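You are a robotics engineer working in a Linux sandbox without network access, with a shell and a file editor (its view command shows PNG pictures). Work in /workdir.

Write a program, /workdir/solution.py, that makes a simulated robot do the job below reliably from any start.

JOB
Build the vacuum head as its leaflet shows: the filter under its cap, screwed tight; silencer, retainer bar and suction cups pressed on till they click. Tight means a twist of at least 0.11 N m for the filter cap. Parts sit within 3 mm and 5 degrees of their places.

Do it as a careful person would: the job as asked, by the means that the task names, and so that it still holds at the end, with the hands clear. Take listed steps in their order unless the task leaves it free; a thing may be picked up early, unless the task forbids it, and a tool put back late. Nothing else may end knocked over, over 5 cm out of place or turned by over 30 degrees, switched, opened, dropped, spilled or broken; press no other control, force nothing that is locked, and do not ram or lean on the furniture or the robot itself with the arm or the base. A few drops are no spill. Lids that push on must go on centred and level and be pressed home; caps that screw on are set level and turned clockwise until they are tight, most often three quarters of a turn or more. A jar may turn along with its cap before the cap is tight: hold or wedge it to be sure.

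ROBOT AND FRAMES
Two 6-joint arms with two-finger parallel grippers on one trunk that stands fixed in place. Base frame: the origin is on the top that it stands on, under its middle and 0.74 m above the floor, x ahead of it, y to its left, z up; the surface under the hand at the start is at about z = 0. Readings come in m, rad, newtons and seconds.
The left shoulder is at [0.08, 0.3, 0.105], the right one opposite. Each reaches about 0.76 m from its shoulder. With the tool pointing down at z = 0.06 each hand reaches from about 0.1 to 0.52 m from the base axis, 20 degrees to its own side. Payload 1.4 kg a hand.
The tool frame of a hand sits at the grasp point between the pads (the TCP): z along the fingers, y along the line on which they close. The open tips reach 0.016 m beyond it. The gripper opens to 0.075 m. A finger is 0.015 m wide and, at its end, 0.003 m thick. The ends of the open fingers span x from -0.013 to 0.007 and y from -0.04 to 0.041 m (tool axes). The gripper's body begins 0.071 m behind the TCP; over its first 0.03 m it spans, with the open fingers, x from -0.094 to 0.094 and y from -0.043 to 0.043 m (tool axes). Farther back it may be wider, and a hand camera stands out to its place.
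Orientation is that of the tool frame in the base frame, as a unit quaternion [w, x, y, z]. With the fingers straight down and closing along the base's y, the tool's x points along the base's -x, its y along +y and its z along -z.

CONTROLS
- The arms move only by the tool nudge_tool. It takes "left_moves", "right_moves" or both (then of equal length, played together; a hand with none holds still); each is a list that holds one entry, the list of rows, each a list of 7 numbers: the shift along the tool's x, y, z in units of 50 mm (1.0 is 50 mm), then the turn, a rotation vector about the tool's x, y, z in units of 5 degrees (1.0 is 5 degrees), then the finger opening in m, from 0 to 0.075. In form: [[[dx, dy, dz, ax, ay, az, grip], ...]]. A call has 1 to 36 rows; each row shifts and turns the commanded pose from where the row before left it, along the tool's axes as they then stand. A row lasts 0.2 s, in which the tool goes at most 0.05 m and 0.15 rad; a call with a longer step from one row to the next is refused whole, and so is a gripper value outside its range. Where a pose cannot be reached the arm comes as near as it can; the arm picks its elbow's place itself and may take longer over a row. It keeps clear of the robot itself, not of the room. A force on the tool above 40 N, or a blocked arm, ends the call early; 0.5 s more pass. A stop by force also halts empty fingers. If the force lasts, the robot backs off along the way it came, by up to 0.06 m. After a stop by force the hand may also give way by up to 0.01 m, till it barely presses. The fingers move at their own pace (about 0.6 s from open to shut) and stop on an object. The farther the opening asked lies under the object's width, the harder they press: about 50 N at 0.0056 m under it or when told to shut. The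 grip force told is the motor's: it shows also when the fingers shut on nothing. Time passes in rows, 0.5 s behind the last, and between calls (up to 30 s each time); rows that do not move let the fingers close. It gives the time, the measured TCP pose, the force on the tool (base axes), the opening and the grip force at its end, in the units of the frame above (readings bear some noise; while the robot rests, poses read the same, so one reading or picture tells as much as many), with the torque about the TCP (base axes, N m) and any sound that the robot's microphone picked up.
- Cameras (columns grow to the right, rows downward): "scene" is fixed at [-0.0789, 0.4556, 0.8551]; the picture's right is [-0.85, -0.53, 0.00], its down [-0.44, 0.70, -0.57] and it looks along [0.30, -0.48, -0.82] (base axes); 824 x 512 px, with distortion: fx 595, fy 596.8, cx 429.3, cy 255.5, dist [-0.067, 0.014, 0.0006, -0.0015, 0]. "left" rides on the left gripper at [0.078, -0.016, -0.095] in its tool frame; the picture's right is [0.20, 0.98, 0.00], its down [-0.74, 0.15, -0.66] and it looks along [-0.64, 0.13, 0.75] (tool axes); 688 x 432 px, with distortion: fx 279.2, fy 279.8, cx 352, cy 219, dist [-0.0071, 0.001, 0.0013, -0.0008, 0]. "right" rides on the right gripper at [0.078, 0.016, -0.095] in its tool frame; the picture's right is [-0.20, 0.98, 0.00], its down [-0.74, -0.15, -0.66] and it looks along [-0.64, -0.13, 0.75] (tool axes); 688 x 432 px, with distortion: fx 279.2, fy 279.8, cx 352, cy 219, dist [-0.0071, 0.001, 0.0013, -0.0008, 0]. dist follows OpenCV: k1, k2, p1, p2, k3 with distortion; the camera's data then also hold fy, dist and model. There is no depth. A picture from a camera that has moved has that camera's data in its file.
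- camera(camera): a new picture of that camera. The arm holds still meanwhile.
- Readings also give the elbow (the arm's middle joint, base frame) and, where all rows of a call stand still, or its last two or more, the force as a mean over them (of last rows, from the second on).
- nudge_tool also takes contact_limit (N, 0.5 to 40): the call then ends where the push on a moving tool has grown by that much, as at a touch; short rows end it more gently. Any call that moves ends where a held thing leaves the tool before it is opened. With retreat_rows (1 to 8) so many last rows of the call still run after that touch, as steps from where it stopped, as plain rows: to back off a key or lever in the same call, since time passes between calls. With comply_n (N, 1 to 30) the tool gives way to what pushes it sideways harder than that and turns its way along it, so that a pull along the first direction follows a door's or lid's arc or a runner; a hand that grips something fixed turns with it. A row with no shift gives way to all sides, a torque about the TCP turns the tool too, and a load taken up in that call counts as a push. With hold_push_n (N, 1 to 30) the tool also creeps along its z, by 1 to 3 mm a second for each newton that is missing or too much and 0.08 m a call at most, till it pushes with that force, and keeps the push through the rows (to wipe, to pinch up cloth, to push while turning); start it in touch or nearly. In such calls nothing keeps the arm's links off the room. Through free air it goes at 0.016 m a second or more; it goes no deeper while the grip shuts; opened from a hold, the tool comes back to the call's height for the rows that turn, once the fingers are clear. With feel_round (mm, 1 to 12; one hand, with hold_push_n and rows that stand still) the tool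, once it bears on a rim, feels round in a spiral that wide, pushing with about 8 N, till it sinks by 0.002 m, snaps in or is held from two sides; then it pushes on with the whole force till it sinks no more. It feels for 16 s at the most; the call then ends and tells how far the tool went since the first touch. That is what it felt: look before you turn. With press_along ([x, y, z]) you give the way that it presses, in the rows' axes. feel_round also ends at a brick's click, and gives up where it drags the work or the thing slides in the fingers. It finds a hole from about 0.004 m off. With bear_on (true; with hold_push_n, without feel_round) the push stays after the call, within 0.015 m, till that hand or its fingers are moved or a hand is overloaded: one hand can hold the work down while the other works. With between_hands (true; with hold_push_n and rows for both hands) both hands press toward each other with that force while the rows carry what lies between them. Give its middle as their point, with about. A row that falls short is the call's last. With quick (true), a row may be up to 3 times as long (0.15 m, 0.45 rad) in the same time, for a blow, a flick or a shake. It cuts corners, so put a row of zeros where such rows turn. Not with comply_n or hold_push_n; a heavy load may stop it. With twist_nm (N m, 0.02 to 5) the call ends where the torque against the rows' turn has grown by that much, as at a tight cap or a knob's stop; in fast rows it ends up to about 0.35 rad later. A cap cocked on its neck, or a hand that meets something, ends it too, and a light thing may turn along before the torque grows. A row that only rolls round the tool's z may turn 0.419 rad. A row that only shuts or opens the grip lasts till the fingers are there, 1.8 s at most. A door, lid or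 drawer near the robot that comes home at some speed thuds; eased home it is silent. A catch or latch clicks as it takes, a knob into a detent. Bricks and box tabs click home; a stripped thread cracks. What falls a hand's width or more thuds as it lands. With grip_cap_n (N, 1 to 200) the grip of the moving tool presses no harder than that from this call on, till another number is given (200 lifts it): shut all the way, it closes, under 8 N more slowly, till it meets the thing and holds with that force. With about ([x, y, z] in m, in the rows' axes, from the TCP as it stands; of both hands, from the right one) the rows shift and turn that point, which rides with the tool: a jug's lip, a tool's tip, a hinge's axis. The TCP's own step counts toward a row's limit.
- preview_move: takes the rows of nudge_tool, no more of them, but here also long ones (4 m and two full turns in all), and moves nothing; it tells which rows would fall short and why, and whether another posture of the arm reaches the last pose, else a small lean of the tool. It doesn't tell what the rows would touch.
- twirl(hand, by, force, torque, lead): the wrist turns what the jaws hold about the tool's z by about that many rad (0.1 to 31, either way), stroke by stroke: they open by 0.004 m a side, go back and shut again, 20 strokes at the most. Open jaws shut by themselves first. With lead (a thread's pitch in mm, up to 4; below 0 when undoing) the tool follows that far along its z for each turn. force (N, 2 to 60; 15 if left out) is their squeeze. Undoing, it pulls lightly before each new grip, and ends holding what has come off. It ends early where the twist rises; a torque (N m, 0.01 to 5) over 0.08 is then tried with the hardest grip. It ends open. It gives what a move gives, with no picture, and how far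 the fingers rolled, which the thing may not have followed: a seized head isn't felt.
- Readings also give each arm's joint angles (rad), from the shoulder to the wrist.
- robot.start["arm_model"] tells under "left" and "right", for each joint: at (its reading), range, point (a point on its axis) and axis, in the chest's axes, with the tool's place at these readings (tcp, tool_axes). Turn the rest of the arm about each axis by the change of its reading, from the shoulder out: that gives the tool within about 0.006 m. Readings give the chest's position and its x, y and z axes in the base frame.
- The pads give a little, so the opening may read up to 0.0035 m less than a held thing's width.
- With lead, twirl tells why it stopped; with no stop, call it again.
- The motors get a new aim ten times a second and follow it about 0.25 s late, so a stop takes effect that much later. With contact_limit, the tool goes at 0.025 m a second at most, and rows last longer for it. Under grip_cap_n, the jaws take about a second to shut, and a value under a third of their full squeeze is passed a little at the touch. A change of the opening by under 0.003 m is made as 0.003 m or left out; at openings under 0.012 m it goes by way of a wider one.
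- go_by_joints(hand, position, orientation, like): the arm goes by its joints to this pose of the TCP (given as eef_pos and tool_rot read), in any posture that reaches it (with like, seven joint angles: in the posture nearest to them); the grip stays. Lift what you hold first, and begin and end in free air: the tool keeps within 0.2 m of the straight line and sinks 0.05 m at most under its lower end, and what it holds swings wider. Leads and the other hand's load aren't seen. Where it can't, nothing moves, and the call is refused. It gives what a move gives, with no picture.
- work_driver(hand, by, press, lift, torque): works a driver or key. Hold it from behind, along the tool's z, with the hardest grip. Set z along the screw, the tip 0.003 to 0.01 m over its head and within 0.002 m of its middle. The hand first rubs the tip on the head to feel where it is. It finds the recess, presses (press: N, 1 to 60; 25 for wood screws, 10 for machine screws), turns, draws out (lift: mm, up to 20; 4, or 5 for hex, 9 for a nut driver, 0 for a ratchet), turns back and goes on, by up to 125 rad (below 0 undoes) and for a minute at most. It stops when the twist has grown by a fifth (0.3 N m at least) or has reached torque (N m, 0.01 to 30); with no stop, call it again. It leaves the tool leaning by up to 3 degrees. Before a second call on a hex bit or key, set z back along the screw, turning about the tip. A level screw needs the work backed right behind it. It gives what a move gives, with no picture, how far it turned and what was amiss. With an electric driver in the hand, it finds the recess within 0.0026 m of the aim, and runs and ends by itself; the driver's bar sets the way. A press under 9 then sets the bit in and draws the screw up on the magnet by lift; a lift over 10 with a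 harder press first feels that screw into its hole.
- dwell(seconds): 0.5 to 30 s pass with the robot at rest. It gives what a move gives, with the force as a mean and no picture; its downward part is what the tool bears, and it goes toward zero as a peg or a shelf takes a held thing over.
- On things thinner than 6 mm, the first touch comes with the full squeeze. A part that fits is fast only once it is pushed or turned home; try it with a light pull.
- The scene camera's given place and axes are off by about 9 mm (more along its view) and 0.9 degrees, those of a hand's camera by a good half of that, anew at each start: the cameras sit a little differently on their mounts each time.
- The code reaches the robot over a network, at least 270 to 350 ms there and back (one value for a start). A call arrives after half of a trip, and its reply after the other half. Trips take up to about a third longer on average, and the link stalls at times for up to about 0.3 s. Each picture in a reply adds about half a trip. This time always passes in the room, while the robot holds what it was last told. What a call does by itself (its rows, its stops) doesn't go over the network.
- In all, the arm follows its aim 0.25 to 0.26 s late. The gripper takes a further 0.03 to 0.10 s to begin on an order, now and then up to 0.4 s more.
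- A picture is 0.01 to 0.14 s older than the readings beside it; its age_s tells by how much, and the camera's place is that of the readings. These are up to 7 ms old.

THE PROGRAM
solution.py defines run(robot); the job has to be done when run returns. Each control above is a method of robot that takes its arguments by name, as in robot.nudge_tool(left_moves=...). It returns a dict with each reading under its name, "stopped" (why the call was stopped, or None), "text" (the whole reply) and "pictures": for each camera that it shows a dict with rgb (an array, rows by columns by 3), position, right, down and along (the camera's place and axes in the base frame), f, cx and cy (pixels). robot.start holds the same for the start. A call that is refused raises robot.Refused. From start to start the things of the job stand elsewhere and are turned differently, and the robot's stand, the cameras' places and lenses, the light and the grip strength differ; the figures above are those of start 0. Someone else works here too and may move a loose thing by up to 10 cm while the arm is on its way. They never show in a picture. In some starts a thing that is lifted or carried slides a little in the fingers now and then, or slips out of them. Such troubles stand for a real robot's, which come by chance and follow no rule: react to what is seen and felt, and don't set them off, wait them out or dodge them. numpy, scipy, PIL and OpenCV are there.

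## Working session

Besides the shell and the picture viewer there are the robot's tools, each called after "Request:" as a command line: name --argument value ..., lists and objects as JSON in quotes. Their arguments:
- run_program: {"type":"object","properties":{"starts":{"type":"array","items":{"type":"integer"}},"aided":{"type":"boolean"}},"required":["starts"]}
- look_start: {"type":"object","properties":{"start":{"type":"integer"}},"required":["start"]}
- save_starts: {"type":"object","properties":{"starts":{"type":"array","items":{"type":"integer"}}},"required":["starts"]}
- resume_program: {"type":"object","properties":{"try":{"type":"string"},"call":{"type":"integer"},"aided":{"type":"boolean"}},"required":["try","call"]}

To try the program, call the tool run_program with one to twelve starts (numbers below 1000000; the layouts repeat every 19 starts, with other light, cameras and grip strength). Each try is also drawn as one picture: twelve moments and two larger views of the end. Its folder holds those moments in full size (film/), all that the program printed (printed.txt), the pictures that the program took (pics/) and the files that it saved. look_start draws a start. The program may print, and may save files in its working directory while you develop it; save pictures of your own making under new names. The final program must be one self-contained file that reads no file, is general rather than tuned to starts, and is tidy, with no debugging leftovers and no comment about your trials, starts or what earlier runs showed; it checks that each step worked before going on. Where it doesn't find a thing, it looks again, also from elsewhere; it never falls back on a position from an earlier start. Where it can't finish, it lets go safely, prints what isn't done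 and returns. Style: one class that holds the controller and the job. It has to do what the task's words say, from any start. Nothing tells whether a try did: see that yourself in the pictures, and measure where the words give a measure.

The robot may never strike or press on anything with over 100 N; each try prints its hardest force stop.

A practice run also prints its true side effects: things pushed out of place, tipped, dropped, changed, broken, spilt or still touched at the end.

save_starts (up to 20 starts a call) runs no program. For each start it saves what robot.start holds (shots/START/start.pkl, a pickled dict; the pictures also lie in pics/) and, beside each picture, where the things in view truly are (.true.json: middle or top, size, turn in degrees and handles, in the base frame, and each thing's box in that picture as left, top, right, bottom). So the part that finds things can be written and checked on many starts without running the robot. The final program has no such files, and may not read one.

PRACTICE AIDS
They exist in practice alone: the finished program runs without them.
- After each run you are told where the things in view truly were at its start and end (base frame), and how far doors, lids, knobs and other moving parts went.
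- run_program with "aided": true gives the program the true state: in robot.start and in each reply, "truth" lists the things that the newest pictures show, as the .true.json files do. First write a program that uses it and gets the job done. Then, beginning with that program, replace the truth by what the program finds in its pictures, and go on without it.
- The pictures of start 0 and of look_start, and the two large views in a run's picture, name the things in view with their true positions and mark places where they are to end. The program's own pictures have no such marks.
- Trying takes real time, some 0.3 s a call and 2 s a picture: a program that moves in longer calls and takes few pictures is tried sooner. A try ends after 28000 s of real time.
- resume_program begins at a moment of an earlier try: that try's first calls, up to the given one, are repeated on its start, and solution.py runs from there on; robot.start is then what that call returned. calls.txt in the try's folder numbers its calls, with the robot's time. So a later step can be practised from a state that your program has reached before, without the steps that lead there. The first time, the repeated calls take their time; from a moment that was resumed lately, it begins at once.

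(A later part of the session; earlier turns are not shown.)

```bash
cd /workdir && ls && wc -l src/* && diff -rq src tmp/src_044; cat solution.py
```

```text
__pycache__
ba.py
build.py
dev.py
ed.py
exp.py
harness.py
kin.py
lg.sh
mont.py
pics
runs
shots
solution.py
src
start0
survey.txt
sv.py
t1.py
t10.py
t11.py
t12.py
t13.py
t14.py
t15.py
t16.py
t17.py
t18.py
t19.py
t2.py
t20.py
t21.py
t22.py
t23.py
t24.py
t25.py
t26.py
t27.py
t28.py
t3.py
t30.py
t31.py
t32.py
t33.py
t34.py
t35.py
t36.py
t37.py
t38.py
t39.py
t4.py
t40.py
t41.py
t42.py
t43.py
t44.py
t45.py
t46.py
t47.py
t48.py
t49.py
t5.py
t50.py
t51.py
t52.py
t53.py
t54.py
t55.py
t56.py
t57.py
t58.py
t59.py
t6.py
t60.py
t61.py
t62.py
t63.py
t64.py
t65.py
t66.py
t67.py
t68.py
t69.py
t7.py
t70.py
t71.py
t72.py
t73.py
t74.py
t75.py
t76.py
t77.py
t78.py
t79.py
t8.py
t80.py
t81.py
t82.py
t9.py
tmp
tr.py
v.py
vh.py
vis0.py
   203 src/a_geom.py
   246 src/b_vision.py
   105 src/c_hand.py
    85 src/d_body.py
   139 src/e_parts.py
   203 src/f_find.py
   411 src/m_ctrl.py
    70 src/n_survey.py
    61 src/o_map.py
   114 src/p_plan.py
   107 src/q_align.py
   135 src/r_carry.py
   219 src/s_job.py
  2098 total
import sys, os; sys.path.insert(0,'/workdir')
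from tr import *
def run(robot): full(robot)
```

```bash
cd /workdir && cat src/s_job.py
```

```text
    # ------------------------------------------------------------ seating

    def insert(self, part, step, tool):
        """Lowers a held part onto its mate till it rests there, and pushes it home if it is of a kind that snaps."""
        hand, watcher = part.hand, OTHER[part.hand]
        self.make_way_for(hand)
        above, depth = shift(z=step.rise) @ tool, step.entry + HOVER
        self.go(hand, above, [tool])
        self.set_grip(watcher, FULL_OPENING)
        hands = [hand] + [watcher] * self.watch(watcher, part, [above, tool, tool @ shift(z=-STAND_OFF)])
        part.fast = False
        for attempt in range(12):
            aside = step.play * np.sqrt(attempt) * np.array([np.cos(2.4 * attempt), np.sin(2.4 * attempt)])
            pose = self.line_up(part, shift(*aside, depth) @ self.body @ step.seat, depth, hands)
            start = self.tool(hand)
            caught = self.lower(hand, pose[2, 3] - step.seat[2, 3] - step.rest) < step.caught
            if caught and step.snaps and not part.fast:
                self.push(part)
                caught = part.fast or self.see_held(part, hands)[2, 3] < step.seat[2, 3] + 0.003
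            if caught or part.fast:
                return
            self.slide(hand, start, 0.005)
            self.keep_step(hand)
        require(False, "it does not go into its place")

    def lower(self, hand, depth):
        """Lowers the hand in short stages till its load bears on something; gives what is left of the depth."""
        start, felt, unloaded = self.tool(hand), self.felt_tool(hand)[2, 3], self.force(hand)[2]
        for stage in np.arange(0.003, depth + 0.006, 0.003):
            self.slide(hand, shift(z=-stage) @ start, 0.002, rest=2)
            sunk = felt - self.felt_tool(hand)[2, 3]
            if stage - sunk > 0.003 or self.force(hand)[2] > unloaded + (5 if depth - sunk > 0.003 else 2.5):
                return depth - sunk
        return 0.0

    def push(self, part):
        """Pushes a held part straight down, harder and harder, till it snaps home; then eases off where it is."""
        hand = part.hand
        self.set_grip(hand, 0.0, 1.5 * part.kind.squeeze)
        start, felt = self.command[hand], self.felt_tool(hand)[2, 3]
        joints = arm_joints(hand, start)[0]
        nudged = arm_frames(hand, joints + 1e-5 * np.eye(6))[-1]
        lever = (nudged @ part.pose - start @ part.pose)[:, 2, 3] / 1e-5
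        sunk = 0.0
        for target in arm_frames(hand, joints - np.outer(range(6, 50, 4), lever / JOINT_STIFFNESS))[-1]:
            if (part.fast or sunk > 0.0085 or self.force(hand)[2] > 30 or arm_joints(hand, target)[1] < -0.03
                    or not self.allowed(hand, self.corrected(hand, target[None]))):
                break
            stopped = self.send(hand, np.array([*between(self.command[hand], target, 2), target, target]))
            sunk = felt - self.felt_tool(hand)[2, 3]
            if stopped:
                break
        for eased in shift(z=np.arange(4) * 0.002 - np.clip(sunk - 0.0015, 0, 0.012)) @ start:
            self.send(hand, np.array([*between(self.command[hand], eased, 8), eased, eased]))
            if self.force(hand)[2] < 14:
                break

    def regrip(self, part):
        """Takes a fresh hold, from above, of a part that rests on its mate, and sets it upright."""
        pose, grasps = self.part_pose(part), part.kind.grasps
        choices = [(hand, *self.grasp_scores(hand, part, pose, 0.0, RELEASE_ROOM)) for hand in SIDE]
        choices = [(hand, tools, scores - 3 * tools[..., 2, 2] + self.random.uniform(0, 0.3, scores.shape))
                   for hand, tools, scores in choices]
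        hand, tools, scores = max(choices, key=lambda choice: choice[2].max())
        require(np.isfinite(scores.max()), "no hand can take hold of it")
        best = np.unravel_index(scores.argmax(), scores.shape)
        tool, width = tools[best], grasps.widths[best[1]]
        require(self.make_way_for(hand), "the other hand is in the way")
        self.set_grip(hand, width + RELEASE_ROOM)
        self.go(hand, tool @ shift(z=-STAND_OFF), [tool])
        error = shift(*(self.tool(hand) - self.anchored_views([hand])[0].tool)[:3, 3])
        require(self.take(hand, part, error @ tool, inverse(pose) @ tool, width), "the fingers did not get hold of it")
        self.slide(hand, righted(pose, UP) @ inverse(pose) @ self.tool(hand), 0.003)

    def let_go(self, part, step):
        """Leaves a held part on its seat."""
        self.back_off(part.hand, max(self.opening(part.hand), part.width) + RELEASE_ROOM)
        part.hand, part.mounted, part.step = None, True, step
        part.pose = shift(z=0.0 if part.fast else step.rest) @ step.seat

    def choose_stroke(self, cap, opening):
        """The hand that can turn the cap farthest in one go, and its poses in steps of 5 degrees."""
        collar, strokes = self.body @ shift(*COLLAR, 0.098), []
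        for hand, tilt in product(SIDE, range(-30, 31, 10)):
            tools = (collar @ turn("z", np.arange(720, 0, -5) * DEG) @ hand_pose((0, 0, 0), 0.0, tilt * DEG)
                     @ shift(0.001, 0, -0.003))
            free = self.slack(hand, np.array([tools, tools @ shift(z=-STAND_OFF)])).min(0) > 0.02
            free[free] = self.clearance(hand, tools[free], opening, self.obstacles([cap])) > 0.006
            runs = np.flatnonzero(np.diff(np.r_[0, free, 0])).reshape(-1, 2)
            strokes += [(min(end - first, 36) - abs(tilt) / 5, hand, tools[first:end][:42])
                        for first, end in runs if end - first > 4]
        require(strokes, "no hand can turn it")
        return max(strokes, key=lambda choice: choice[0])[1:]

    def screw_on(self, cap):
        """Turns the cap clockwise, stroke by stroke, till it resists, and tightens it; tells whether it got tight."""
        opening = 2 * CAP.radius + PICK_ROOM
        hand, stroke = self.choose_stroke(cap, opening)
        require(self.make_way_for(hand), "the other hand is in the way")
        self.set_grip(hand, opening)
        self.go(hand, stroke[0] @ shift(z=-STAND_OFF), stroke[::3])
        stroke = shift(*(self.tool(hand) - self.anchored_views([hand])[0].tool)[:3, 3]) @ stroke
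        resisted = tight = False
        for strokes in range(20):
            self.slide(hand, stroke[0], 0.006)
            self.set_grip(hand, 0.0, CAP.squeeze + strokes // 2)
            if not CAP.radius < self.opening(hand) < 2 * CAP.radius + 0.004:
                break
            tight = resisted and self.tighten(hand, stroke)
            if tight:
                break
            resisted = not resisted and self.follow(hand, stroke, 0.016, twist_nm=0.17)
            reached = np.linalg.norm(stroke - self.tool(hand), axis=(1, 2)).argmin()
            self.set_grip(hand, opening)
            stroke = shift(z=-0.001 * reached / 72) @ stroke
            self.follow(hand, stroke[reached::-1], 0.022)
            self.keep_step(hand)
        self.back_off(hand, opening)
        return tight

    def tighten(self, hand, stroke):
        """Creeps on till the cap bears the full twist, as a stop by torque would jerk it loose again."""
        twists = [0.0]
        for tool in between(stroke[0], stroke[4], 28):
            self.slide(hand, tool, rest=2)
            twists.append(self.reading[hand + "_ft_torque"][2])
            if np.mean(twists[-2:]) > CAP_TWIST:
                return True
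        return False

    def see_seated(self, part, step, views):
        """The pose on the body in which the views show a part at or over its seat; None if they don't."""
        seat, seen = self.body @ step.seat, [self.part_view(view, part) for view in views]
        sways, most = ((0.02, 0.1), 25 * DEG) if part.kind is CUP else ((0.02,), 6 * DEG)
        fit = max((fit_outline(seen, part.kind.outline, seat, [0.0006, 0.0006, 0.003, sway, sway, 0.01],
                               (5, 4, 3, 2, 2), shift(z=rise) @ seat, wobbles(views))
                   for rise, sway in product(np.arange(0, step.entry, 0.005), sways)), key=lambda fit: fit.quality)
        if fit.quality < 0.45 or angle_between(fit.pose[:3, 2], UP) > most:
            return None
        return inverse(self.body) @ fit.pose

    def check_seat(self, part, step):
        """Gives how far above its seat a part stands; gives it up for lost if two good looks don't show it there."""
        misses = 0
        for look in range(3):
            near = [hand for hand in SIDE if np.linalg.norm((self.tool(hand) - self.part_pose(part))[:3, 3]) < 0.25]
            views = self.anchored_views([hand for hand in SIDE if (hand in near and look == 0)
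                                         or self.watch(hand, part, [self.tool(OTHER[hand])]) or hand in near])
            pose = self.see_seated(part, step, views)
            if pose is not None:
                offset = pose[2, 3] - step.seat[2, 3]
                as_expected = pose[2, 3] < part.pose[2, 3] + 0.0025 and not crooked(pose)
                if as_expected or look > 0 and offset < step.rest + 0.005:
                    part.pose = pose if crooked(pose) else shift(z=max(offset, 0.0)) @ step.seat
                    return offset
            misses += any(view.anchored for view in views)
            if misses == 2:
                self.forget(part)
                break
        self.outdated = True
        require(False, "it does not show in its place")

    # ------------------------------------------------------------ the job

    def mount_part(self, step):
        """Does what is still to do of a step."""
        if self.outdated:
            self.survey()
        part = next((part for part in self.parts if part.step is step), None)
        if not part:
            part, tool = self.fetch(step)
            self.insert(part, step, tool)
            self.let_go(part, step)
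        part.fast &= self.check_seat(part, step) < 0.003
        if step.snaps and (not part.fast or crooked(part.pose)):
            self.regrip(part)
            self.push(part)
            self.let_go(part, step)
            part.fast |= self.check_seat(part, step) < step.rest / 2
            require(part.fast, "it has not clicked home")
            require(not crooked(part.pose), "it stands crooked")
        if step.kind is CAP:
            require(self.screw_on(part), "it is not tight")
            require(self.check_seat(part, step) < 0.003, "it has not screwed down")
        part.pose = step.seat

    def carry_out(self, step):
        """Tries a step again and again; tells whether it got done."""
        fumbles = 0
        for self.setbacks in range(ATTEMPTS):
            if self.setbacks % 5 == 0:
                self.barred = {hand: [] for hand in SIDE}
            try:
                if fumbles >= 3:
                    self.set_down(self.in_hand)
                self.mount_part(step)
                return True
            except (RuntimeError, ValueError, self.robot.Refused) as setback:
                print(f"{step.kind.name}: {setback}")
                fumbles = fumbles + 1 if self.in_hand else 0
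        return False

    def build(self):
        """Builds the vacuum head, makes sure that all cups are still on, clears the hands and tells what is undone."""
        for hand in SIDE:
            self.slide(hand, hand_pose((0.34, 0.3 * SIDE[hand], 0.15), 0.0, 5 * DEG), 0.03)
        undone = list(dropwhile(self.carry_out, STEPS)) or [
            step for step in STEPS if step.kind is CUP and not self.carry_out(step)]
        with suppress(RuntimeError, self.robot.Refused):
            if self.in_hand:
                self.set_down(self.in_hand)
        for hand in SIDE:
            self.make_way_for(hand)
        print("Not done: " + ", ".join(step.kind.name for step in undone) if undone else "The vacuum head is built.")


def run(robot):
    VacuumHeadBuilder(robot).build()
```

```bash
cd /workdir && cat src/e_parts.py src/p_plan.py src/r_carry.py
```

```text
# ---------------------------------------------------------------- parts

def fit_part(views, kind, pose, axes, spread, wobble, reaches=(8, 6, 4, 3, 2, 2)):
    """Fits a part's pose; spread is its uncertainty at its middle, along and round the axes of another pose."""
    frame = shift(*middle_of(kind, pose) - axes[:3, 3]) @ axes
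    inner = inverse(frame) @ pose
    fit = fit_outline(views, moved_outline(kind.outline, inner), frame, spread, reaches, wobble=wobble)
    fit.pose = fit.pose @ inner
    return fit


def middle_of(kind, pose):
    return pose[..., :3, 3] + kind.length / 2 * pose[..., :3, 2]


def ring_balls(radius, z, x=0.0, y=0.0):
    points = circle_edge(x, y, z, radius, int(radius / 0.001) + 3)[0]
    return np.c_[points, np.zeros(len(points))]


def side_grasps(candidates, balls):
    """Yields (tool pose, width, overlap) for the (tool pose, width, contact line) in which the pads hold enough."""
    for pose, width, (start, end) in candidates:
        solids = hand_shape("left", round(width / MM)).solids
        line = apply(inverse(pose), np.linspace(start, end, 60)) + [0, width / 2 + MM, 0]
        overlap = np.mean(distance_to(solids[0], line) < 0) * np.linalg.norm(np.subtract(end, start))
        if overlap > 0.0075 and solid_gap(move_balls(inverse(pose), balls), solids) > -0.0008:
            yield pose, width, min(overlap, 0.018)


def end_grasps(length):
    """Yields the grasps that hold a round part between its two ends."""
    for roll, depth in product((-90, 90), (0.005, 0.008, 0.011)):
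        pose = hand_pose((0, 0, length / 2), 0.0, 90 * DEG) @ turn("z", roll * DEG) @ shift(0.002, 0, -depth)
        yield pose, length, 0.0


def grasp_table(grasps):
    poses, widths, overlaps = (np.array(column) for column in zip(*grasps))
    return Record(poses=poses, widths=widths, overlaps=overlaps)


def outside(solids, points, margin=0.0):
    """Which points are farther than the margin from all the solids."""
    return np.all([distance_to(solid, points) > margin for solid in solids], 0)


def scatter(solids, balls):
    """Random points inside the solids, and random points of a shell round them."""
    points = np.random.default_rng(0).uniform(balls[:, :3].min(0) - 0.015, balls[:, :3].max(0) + 0.015, (12000, 3))
    shell = outside(solids, points, 0.002) & ~outside(solids, points, 0.007)
    return points[~outside(solids, points, -MM)], points[shell]


def round_kind(name, look, squeeze, profile, zones, holes=(), bands=(), two_ended=False, lit_depth=1.0):
    """A round part with z from its lower end; zones (low, high, radius) may be gripped. All in mm."""
    profile, zones = np.array(profile) * MM, np.array(zones) * MM
    length = profile[-1, 0]
    heights = np.arange(0.004, length, 0.005)
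    radii = np.min([np.interp(heights + offset, *profile.T) for offset in (-0.002, 0, 0.002)], 0)
    balls = np.vstack([np.c_[np.outer(heights, UP), np.min([radii, heights, length - heights], 0)],
                       *[ring_balls(radius, z) for z, radius in profile[[0, profile[:, 1].argmax(), -1]]]])
    candidates = [(hand_pose(height * UP, 0.0, tilt * DEG) @ shift(0.001, 0, -depth), 2 * radius, (low * UP, high * UP))
                  for (low, high, radius), tilt, depth in product(zones, range(-165, 181, 15), (0.003, 0.0105))
                  for height in np.arange(low + 0.002, high, 0.004)]
    solids = [hull(prism(max(first[1], second[1]), first[0], second[0]))
              for first, second in zip(profile, profile[1:]) if second[0] - first[0] > 0.002]
    outline = round_outline(profile, look, [(z * MM, radius * MM, facing) for z, radius, facing in holes],
                            np.array(bands) * MM)
    return Record(name=name, look=look, squeeze=squeeze, length=length, radius=profile[:, 1].max(), balls=balls,
                  outline=outline, solids=solids, template=scatter(solids, balls), lit_depth=lit_depth,
                  grasps=grasp_table([*side_grasps(candidates, balls), *end_grasps(length)]),
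                  turns=turn("z", np.arange(24) * 15 * DEG), round=True, two_ended=two_ended)


def bar_kind():
    xs, ys, length = (-0.067, 0.067), (-0.016, 0.016), 0.011
    balls = np.vstack([beads((-0.063, y, z), (0.063, y, z), 0.004, 0.009) for y in (-0.012, 0, 0.012)
                       for z in (0.004, 0.007)])
    candidates = [(hand_pose((x, 0, 0.005), 0.0, tilt * DEG) @ shift(0.001, 0, -depth), 0.032,
                   ((xs[0], 0, 0.006), (xs[1], 0, 0.006)))
                  for x, tilt, depth in product(np.arange(-4, 5) * 0.014, range(-45, 46, 15), (0.007, 0.0105, 0.013))]
    outline = slab_outline(xs, ys, length, ORANGE, [(x, 0, 0.0066) for x, _ in STEM_HOLES])
    grasps, solids = grasp_table(side_grasps(candidates, balls)), [hull(corners(xs, ys, [0, length]))]
    grasps.overlaps -= 0.5 * np.abs(apply(grasps.poses, [[0, 0, 0.009]])[:, 0, 0])
    return Record(name="retainer bar", look=ORANGE, squeeze=45, length=length, radius=0.069, balls=balls,
                  outline=outline, solids=solids, template=scatter(solids, balls), lit_depth=1.0,
                  grasps=grasps, turns=turn("z", np.array([0, np.pi])), round=False, two_ended=True)


FILTER = round_kind("filter", ANY, 18, [(0, 8), (1, 9), (33, 9), (34, 8)], [(1, 33, 9)],
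                    [(0, 8.4, -1), (34, 8.4, 1)], two_ended=True, lit_depth=0.009)
CAP = round_kind("filter cap", GREEN, 22, [(0, 16.6), (38.2, 16.6), (41, 13.8)], [(0, 38, 16.6)], [(0, 13, -1)])
SILENCER = round_kind("silencer", DARK, 35, [(0, 4.7), (1, 5.7), (11, 5.7), (11, 9.5), (43.4, 9.5), (44.9, 8)],
                      [(11, 43, 9.7), (0, 11, 5.7)])
STEM = round_kind("stem", BRASS, 35, [(0, 4.1), (0.8, 4.9), (15, 4.9), (15, 8.5), (17.6, 8.5), (17.6, 6), (43.9, 6),
                                  (45.4, 4.8), (45.4, 3.5), (51.6, 3.5), (52.9, 2.5)], [(18, 44, 6), (1, 15, 4.9)],
                  bands=[(6.7, 8.5, 4.9)])
CUP = round_kind("suction cup", BLUE, 18, [(0, 8.1), (9.6, 8.1), (11.8, 10.3), (14.4, 8.1), (16.9, 10.3), (19.4, 8.1),
                                       (24, 10.6)], [(11, 24, 10.4), (0, 10, 8.1)])
BAR = bar_kind()


def step(kind, place, height, entry, rest=0.0, caught=0.006, play=0.0007, snaps=False):
    """A part's seat on the body.

    The part meets its mate entry above the seat and rests loosely at rest above the seat. It has been caught by
    its mate when it is within caught of that, which it is if it comes down within about play of its axis.
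    It is brought in rise above the seat: a cup over the tops of its neighbours, which a touch would tilt.
    """
    return Record(kind=kind, seat=shift(*place, height), entry=entry, rest=rest, caught=caught, play=play, snaps=snaps,
                  rise=0.012 + (kind.length if kind is CUP else entry))


STEPS = [step(FILTER, COLLAR, TOP, 0.012), step(CAP, COLLAR, TOP, 0.034, 0.005, 0.0035, 0.0004),
         step(SILENCER, SILENCER_HOLE, 0.054, 0.011, 0.0015, 0.005, snaps=True),
         *[step(STEM, hole, 0.05, 0.015) for hole in STEM_HOLES],
         step(BAR, (0, STEM_HOLES[0][1]), PAD_TOP, 0.0335, 0.0015, snaps=True),
         *[step(CUP, hole, 0.0954, 0.0076, 0.0045, snaps=True) for hole in STEM_HOLES]]

SLAB = hull(corners([-0.1, 0.1], [-0.07, 0.07], [-0.01, 0.008]))
SLAB_EDGES = [(box_edge((-0.1, 0.1), (-0.07, 0.07), 0.008, 0.008), ANY, 0),
              (box_edge((-0.055, 0.055), (-0.0675, -0.056), 0.008, 0.006), BRIGHT, 0)]
LABEL = hull(corners([-0.055, 0.055], [-0.0675, -0.056], [0, 0.016]))
RACK = hull(corners([-0.09, 0.09], [-0.04, -0.016], [0, 0.026]))
STEM_BOARD = Record(
    solids=[SLAB, RACK], dark_spots=[(x, -0.028) for x in np.arange(-0.08, 0.081, 0.016)],
    balls=np.vstack([beads((x, 0.012, 0.011), (x, 0.058, 0.011), 0.0035, 0.006) for x in (-0.028, 0.028)]),
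    outline=edge_model(SLAB_EDGES + [(box_edge((-0.09, 0.09), (-0.04, -0.016), 0.026, 0.006), ANY, 0)],
                       [RACK + [0, 0, 0, MM]]))
PINS = [(x, -0.028) for x in (-0.072, -0.024, 0.024, 0.072)]
CUP_BOARD = Record(
    solids=[SLAB], dark_spots=PINS + [(x + dx, 0.032) for x in (-0.064, 0.064) for dx in (-0.008, 0, 0.008)],
    balls=np.vstack([ring_balls(0.012, 0.012, -0.064, 0.032) + [0, 0, 0, 0.003], [[0.064, 0.032, 0.01, 0.01]],
                     ring_balls(0.008, 0.018, 0.064, 0.032) + [0, 0, 0, 0.0025],
                     [[*pin, 0.012, 0.0035] for pin in PINS]]),
    outline=edge_model(SLAB_EDGES + [(circle_edge(-0.064, 0.032, 0.014, 0.0135, 40), DARK, -1),
                                     (circle_edge(0.064, 0.032, 0.02, 0.01, 40), DARK, -1)]))

    # ------------------------------------------------------------ choosing grasps

    def grasp_scores(self, hand, part, pose, rise, room, grasps=None, give=0.0):
        """Rates the tool at each (turn, grasp) of a part with this pose, which is also raised by rise.

        Gives the tool poses and their scores, which are minus infinity where the hand does not reach or does not
        fit with its fingers open by room. A grasp that is given needs less margin than one that is yet to choose.
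        """
        least_slack, least_gap = (0.0, -self.leeway) if grasps else (0.015, 0.001)
        grasps = grasps or part.kind.grasps
        tools = pose @ part.kind.turns[:, None] @ grasps.poses
        stations = np.array([tools, tools @ shift(z=-STAND_OFF), shift(z=rise) @ tools])
        slack, gaps = np.full(tools.shape[:2], -1.0), np.full(tools.shape[:2], 0.006)
        likely = (np.abs(tools[..., 2, 1]) < 0.2) & (tools[..., 2, 2] < -0.2)
        likely[likely] = arm_joints(hand, stations[:, likely])[1].min(0) > -0.12
        if likely.any():
            slack[likely] = self.slack(hand, stations[:, likely]).min(0)
        bench, usable = self.obstacles([part], give), slack > least_slack
        for width, station in product(np.unique(grasps.widths), stations[:2]):
            chosen = usable & (grasps.widths == width)
            if chosen.any():
                gaps[chosen] = np.minimum(gaps[chosen], self.clearance(hand, station[chosen], width + room, bench))
                usable &= gaps > least_gap
        posture = -1.5 * tools[..., 2, 2] - 3 * np.abs(tools[..., 2, 1]) + 2 * np.minimum(tools[..., 2, 0] + 0.5, 0)
        margins = gaps / 0.006 + np.minimum(gaps / 0.003, 1) + np.minimum(slack / 0.15, 1)
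        return tools, np.where(usable, margins + posture + grasps.overlaps / 0.01, -np.inf)

    def seating_scores(self, hand, part, step, grasps=None):
        return self.grasp_scores(hand, part, self.body @ step.seat, step.rise, RELEASE_ROOM, grasps)

    def present_grasp(self, part):
        return Record(poses=inverse(part.pose)[None], overlaps=np.zeros(1),
                      widths=np.array([max(self.opening(part.hand), part.width)]))

    def pairings(self, kind, giver, grasps, giving, taking):
        """Tries random pairs of grasps for a handover, given the scores of the giver's and the taker's grasps.

        Gives the indices of the giver's and the taker's grasp, the taker's pose on the part and the pair's score.
        """
        if not (np.isfinite(giving).any() and np.isfinite(taking).any()):
            return np.zeros(0, int), np.zeros(0, int), np.zeros((0, 4, 4)), np.zeros(0)
        first, second = (self.random.choice(np.flatnonzero(np.isfinite(scores)), 4000) for scores in (giving, taking))
        poses = kind.turns[self.random.integers(len(kind.turns), size=4000)] @ kind.grasps.poses[second]
        relative = inverse(grasps.poses)[first] @ poses
        widths = np.rint(np.c_[grasps.widths[first], kind.grasps.widths[second]] / MM).astype(int)
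        gaps, usable, room = np.tile([0.008, 0.04], (len(poses), 1)), relative[:, 2, 2] < 0.4, round(PICK_ROOM / MM)
        for pair, rooms in product(np.unique(widths, axis=0), ((0, room), (room, 0), (0, 0))):
            chosen = np.flatnonzero(usable & (widths == pair).all(1))
            shapes = hand_shape(giver, pair[0] + rooms[0]), hand_shape(OTHER[giver], pair[1] + rooms[1])
            for chunk in np.array_split(chosen, len(chosen) // 200 + 1):
                gaps[chunk] = np.minimum(gaps[chunk], hand_gaps(*shapes, relative[chunk]))
            usable &= (gaps > [0.003, 0.015]).all(1)
        scores = np.where(usable, taking[second] + gaps @ [250, 25], -np.inf)
        order = np.argsort(-scores)[:usable.sum()]
        return first[order], second[order], poses[order], scores[order]

    def grasp_worths(self, part, step, favoured=None):
        """Yields, for no, one and two handovers, how well each grasp of each hand leads to the seat.

        The search for handovers dwells on the grasps whose favoured scores are finite.
        """
        grasps = part.kind.grasps
        worth = {hand: self.seating_scores(hand, part, step)[1].max(0) for hand in SIDE}
        yield worth
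        for _ in range(2):
            passed = {hand: worth[hand].copy() for hand in SIDE}
            for hand in SIDE:
                for giving in (grasps.widths, favoured[hand] if favoured else grasps.widths):
                    first, _, _, scores = self.pairings(part.kind, hand, grasps, giving, worth[OTHER[hand]])
                    np.maximum.at(passed[hand], first, scores - 5)
            worth = passed
            yield worth

    def choose_pick(self, parts, step=None):
        """The best (part, hand, tool pose on the part, width) to begin the step with, or just to lift; or None."""
        for room, give in ((PICK_ROOM, 0.0), (PICK_ROOM, 0.005), (RELEASE_ROOM, 0.009), (RELEASE_ROOM, 0.02)):
            picks = [(part, hand, self.grasp_scores(hand, part, part.pose, 0.03, room, give=give)[1])
                     for part, hand in product(parts, SIDE)]
            feasible = {hand: np.max([pick[2] for pick in picks if pick[1] == hand], (0, 1)) for hand in SIDE}
            if np.isfinite(list(feasible.values())).any():
                break
        else:
            return None
        for _, _, scores in picks:
            scores += self.setbacks * (self.random.uniform(0, 0.3, scores.shape) + self.random.uniform(0, 0.5))
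        for worth in chain(self.grasp_worths(parts[0], step, feasible) if step else [], [dict.fromkeys(SIDE, 0.0)]):
            part, hand, scores = max(picks, key=lambda pick: (pick[2] + worth[pick[1]]).max())
            if np.isfinite((scores + worth[hand]).max()):
                k, grasp = np.unravel_index((scores + worth[hand]).argmax(), scores.shape)
                grasps = part.kind.grasps
                return part, hand, part.kind.turns[k] @ grasps.poses[grasp], grasps.widths[grasp], room

    def handover_choices(self, part, step):
        """Yields ways to hand a part over: the giver's pose, the taker's pose on the part and the width there."""
        giver, taker, count = part.hand, OTHER[part.hand], 6000
        places = shift(*self.random.uniform([0.18, -0.12, 0.08], [0.36, 0.12, 0.22], (count, 3)).T)
        places[:, :3, :3] = Rotation.random(count, self.random).as_matrix()
        bench = self.obstacles()
        places = places[self.slack(giver, places) > 0.1]
        places = places[self.clearance(giver, places, self.opening(giver), bench, self.load_balls(giver)) > 0.025]
        for worth in self.grasp_worths(part, step):
            _, grasps, poses, _ = self.pairings(part.kind, giver, self.present_grasp(part), np.zeros(1), worth[taker])
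            for grasp, pose in zip(grasps[:40], poses):
                width = part.kind.grasps.widths[grasp]
                tools = np.array([places @ part.pose @ pose @ shift(z=-back) for back in (0, STAND_OFF)])
                slack = self.slack(taker, tools).min(0)
                for k in np.argsort(2 * places[:, 2, 3] - np.minimum(slack, 0.25) + (slack < 0.1))[:8]:
                    links = [link_balls(hand, arm_joints(hand, tool)[0])
                             for hand, tool in ((giver, places[k]), (taker, tools[0, k]))]
                    if (slack[k] > 0.1 and ball_gap(*links) > 0.03
                            and self.clearance(taker, tools[:, k], width + PICK_ROOM, bench).min() > 0.02):
                        yield places[k], pose, width
                        break

    # ------------------------------------------------------------ picking and carrying

    def go(self, hand, goal, onward=()):
        """Travels to a pose, with the other hand out of the way if need be, and checks the load."""
        arrived = self.travel(hand, goal, onward)
        if not arrived and not self.reading["stopped"] and not self.held[OTHER[hand]] and self.make_way_for(hand):
            arrived = self.travel(hand, goal, onward)
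        if not arrived and not self.reading["stopped"]:
            self.barred[hand].append(goal)
        self.check_hold(hand)
        require(arrived, "the way is blocked")

    def check_hold(self, hand):
        part = self.held[hand]
        if part and self.reading["stopped"]:
            self.set_grip(hand, 0.0)
        if part and self.opening(hand) < 0.004:
            self.held[hand] = None
            self.forget(part)
            require(False, "it slipped out of the fingers")

    def take(self, hand, part, tool, grasp, width):
        """Feels its way to a pose and takes over a part that it has in that grasp there; else backs off."""
        opening = self.grip[hand]
        self.slide(hand, tool @ shift(z=-0.02), 0.02, rest=0)
        stopped = self.slide(hand, tool, 0.006, contact_limit=7)
        if not stopped or np.linalg.norm((self.felt_tool(hand) - tool)[:3, 3]) < 0.003:
            self.set_grip(hand, 0.0, part.kind.squeeze)
            if 0.45 * width < self.opening(hand) < width + (0.0015 if part.hand else 0.006):
                part.hand, part.pose, part.width = hand, inverse(grasp), width
                self.held[hand] = part
                return True
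        self.back_off(hand, opening)
        return False

    def back_off(self, hand, opening):
        """Opens the fingers and draws them back along their length."""
        self.set_grip(hand, opening)
        self.held[hand] = None
        self.slide(hand, self.tool(hand) @ shift(z=-STAND_OFF), rest=0)

    def pick(self, part, hand, grasp, width, room):
        self.make_way_for(hand)
        self.set_grip(hand, width + room)
        self.go(hand, part.pose @ grasp @ shift(z=-STAND_OFF), [part.pose @ grasp])
        fit = fit_part([self.part_view(self.photograph(hand), part)], part.kind, part.pose, np.eye(4),
                       [0.003, 0.003, 0.001, 0.02, 0.02, 0.05], 0.0001)
        if fit.quality > 0.6:
            part.pose = fit.pose
        if fit.quality < 0.4 or not self.take(hand, part, part.pose @ grasp, grasp, width):
            self.blanks.append(middle_of(part.kind, part.pose))
            self.forget(part)
            require(False, "it is no longer there" if fit.quality < 0.4 else "the fingers did not get hold of it")
        self.slide(hand, shift(z=0.03) @ self.tool(hand), 0.01)
        self.check_hold(hand)

    def hand_over(self, part, step):
        giver, taker = part.hand, OTHER[part.hand]
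        self.make_way_for(giver)
        for _, (place, grasp, width) in zip(range(4), self.handover_choices(part, step)):
            self.go(giver, place)
            self.set_grip(taker, width + PICK_ROOM)
            tool = self.part_pose(part) @ grasp
            if self.travel(taker, tool @ shift(z=-STAND_OFF), [tool]):
                break
        else:
            require(False, "there is no way to hand it over")
        views, expected = [self.photograph(giver), self.photograph(taker)], self.part_pose(part)
        self.check_hold(giver)
        require(self.fit_held(part, views, 0.0007), "it does not show in the fingers")
        pose = views[0].tool @ part.pose
        fit = fit_part([self.part_view(views[1], part)], part.kind, pose, pose, [0.0012] * 3 + [0.01] * 3, 0.0001)
        pose = fit.pose if fit.quality > 0.4 else pose
        require(np.linalg.norm((pose @ grasp - expected @ grasp)[:3, 3]) < 0.006, "it has slid in the fingers")
        require(self.take(taker, part, pose @ grasp, grasp, width), "the other hand did not get hold of it")
        self.back_off(giver, self.opening(giver) + PICK_ROOM)
        self.check_hold(taker)

    def set_down(self, part):
        """Lowers a held part onto a free spot of the table, in as steady an attitude as it can, and lets go."""
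        hand, bench, count = part.hand, self.obstacles(), 3000
        self.make_way_for(hand)
        spots = np.c_[self.random.uniform([0.18, -0.4], [0.4, 0.4], (count, 2)), np.full(count, 0.004)]
        points = np.c_[spots, np.zeros(count)][:, None]
        room = np.minimum(solid_gap(points, bench.solids[1:]), ball_gap(points, bench.balls)) - part.kind.radius
        tools = (shift(*spots.T) @ turn("z", self.random.uniform(-np.pi, np.pi, count))
                 @ turn("y", np.pi + self.random.uniform(-0.5, 0.5, count)))
        load = move_balls(tools, self.load_balls(hand))
        lowest = np.minimum((load[..., 2] - load[..., 3]).min(1), tools[:, 2, 3] - FINGERTIP - 0.003)
        tools = shift(z=-lowest) @ tools
        upright = np.abs((tools @ part.pose)[:, 2, 2])
        scores = (np.minimum(room, 0.05) / 0.03 - np.minimum(np.arccos(upright), np.arcsin(upright) + 0.1)
                  - 2 * np.linalg.norm(spots[:, :2] - [0.3, self.tool(hand)[1, 3]], axis=1))
        scores[self.slack(hand, np.array([tools, shift(z=0.05) @ tools])).min(0) < 0.03] = -np.inf
        for k in np.argsort(-scores)[:40]:
            if (np.isfinite(scores[k]) and self.clearance(hand, tools[[k]], part.width + PICK_ROOM, bench)[0] > 0.002
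                    and self.travel(hand, shift(z=0.05) @ tools[k], tools[[k]])):
                self.slide(hand, tools[k], 0.006, contact_limit=4)
                self.back_off(hand, self.opening(hand) + PICK_ROOM)
                return self.forget(part)
            self.check_hold(hand)
        require(False, "there is nowhere to put it down")

    def make_room(self, part):
        """Takes a loose neighbour that is in the way of a part to a free spot."""
        neighbours = [other for other in self.parts if other is not part and not other.mounted
                      and np.linalg.norm(other.pose[:3, 3] - part.pose[:3, 3]) < 0.12]
        for other in sorted(neighbours, key=lambda other: np.linalg.norm(other.pose[:3, 3] - part.pose[:3, 3])):
            choice = self.choose_pick([other])
            if choice:
                self.pick(*choice)
                return self.set_down(other)
        self.outdated = True
        require(False, "no hand can get at it")

    def fetch(self, step):
        """Gets a part for the step into a hand that can seat it; gives the part and the tool's pose at the seat."""
        for _ in range(6):
            part = self.in_hand
            if part and part.kind is step.kind:
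                tools, scores = self.seating_scores(part.hand, part, step, self.present_grasp(part))
                if np.isfinite(scores.max()):
                    return part, tools[scores.argmax(), 0]
                self.hand_over(part, step)
            elif part:
                self.set_down(part)
            else:
                parts = self.loose_parts(step.kind)
                choice = self.choose_pick(parts, step)
                if choice:
                    self.pick(*choice)
                else:
                    self.make_room(parts[0])
        require(False, "no hand can bring it to its place")
```

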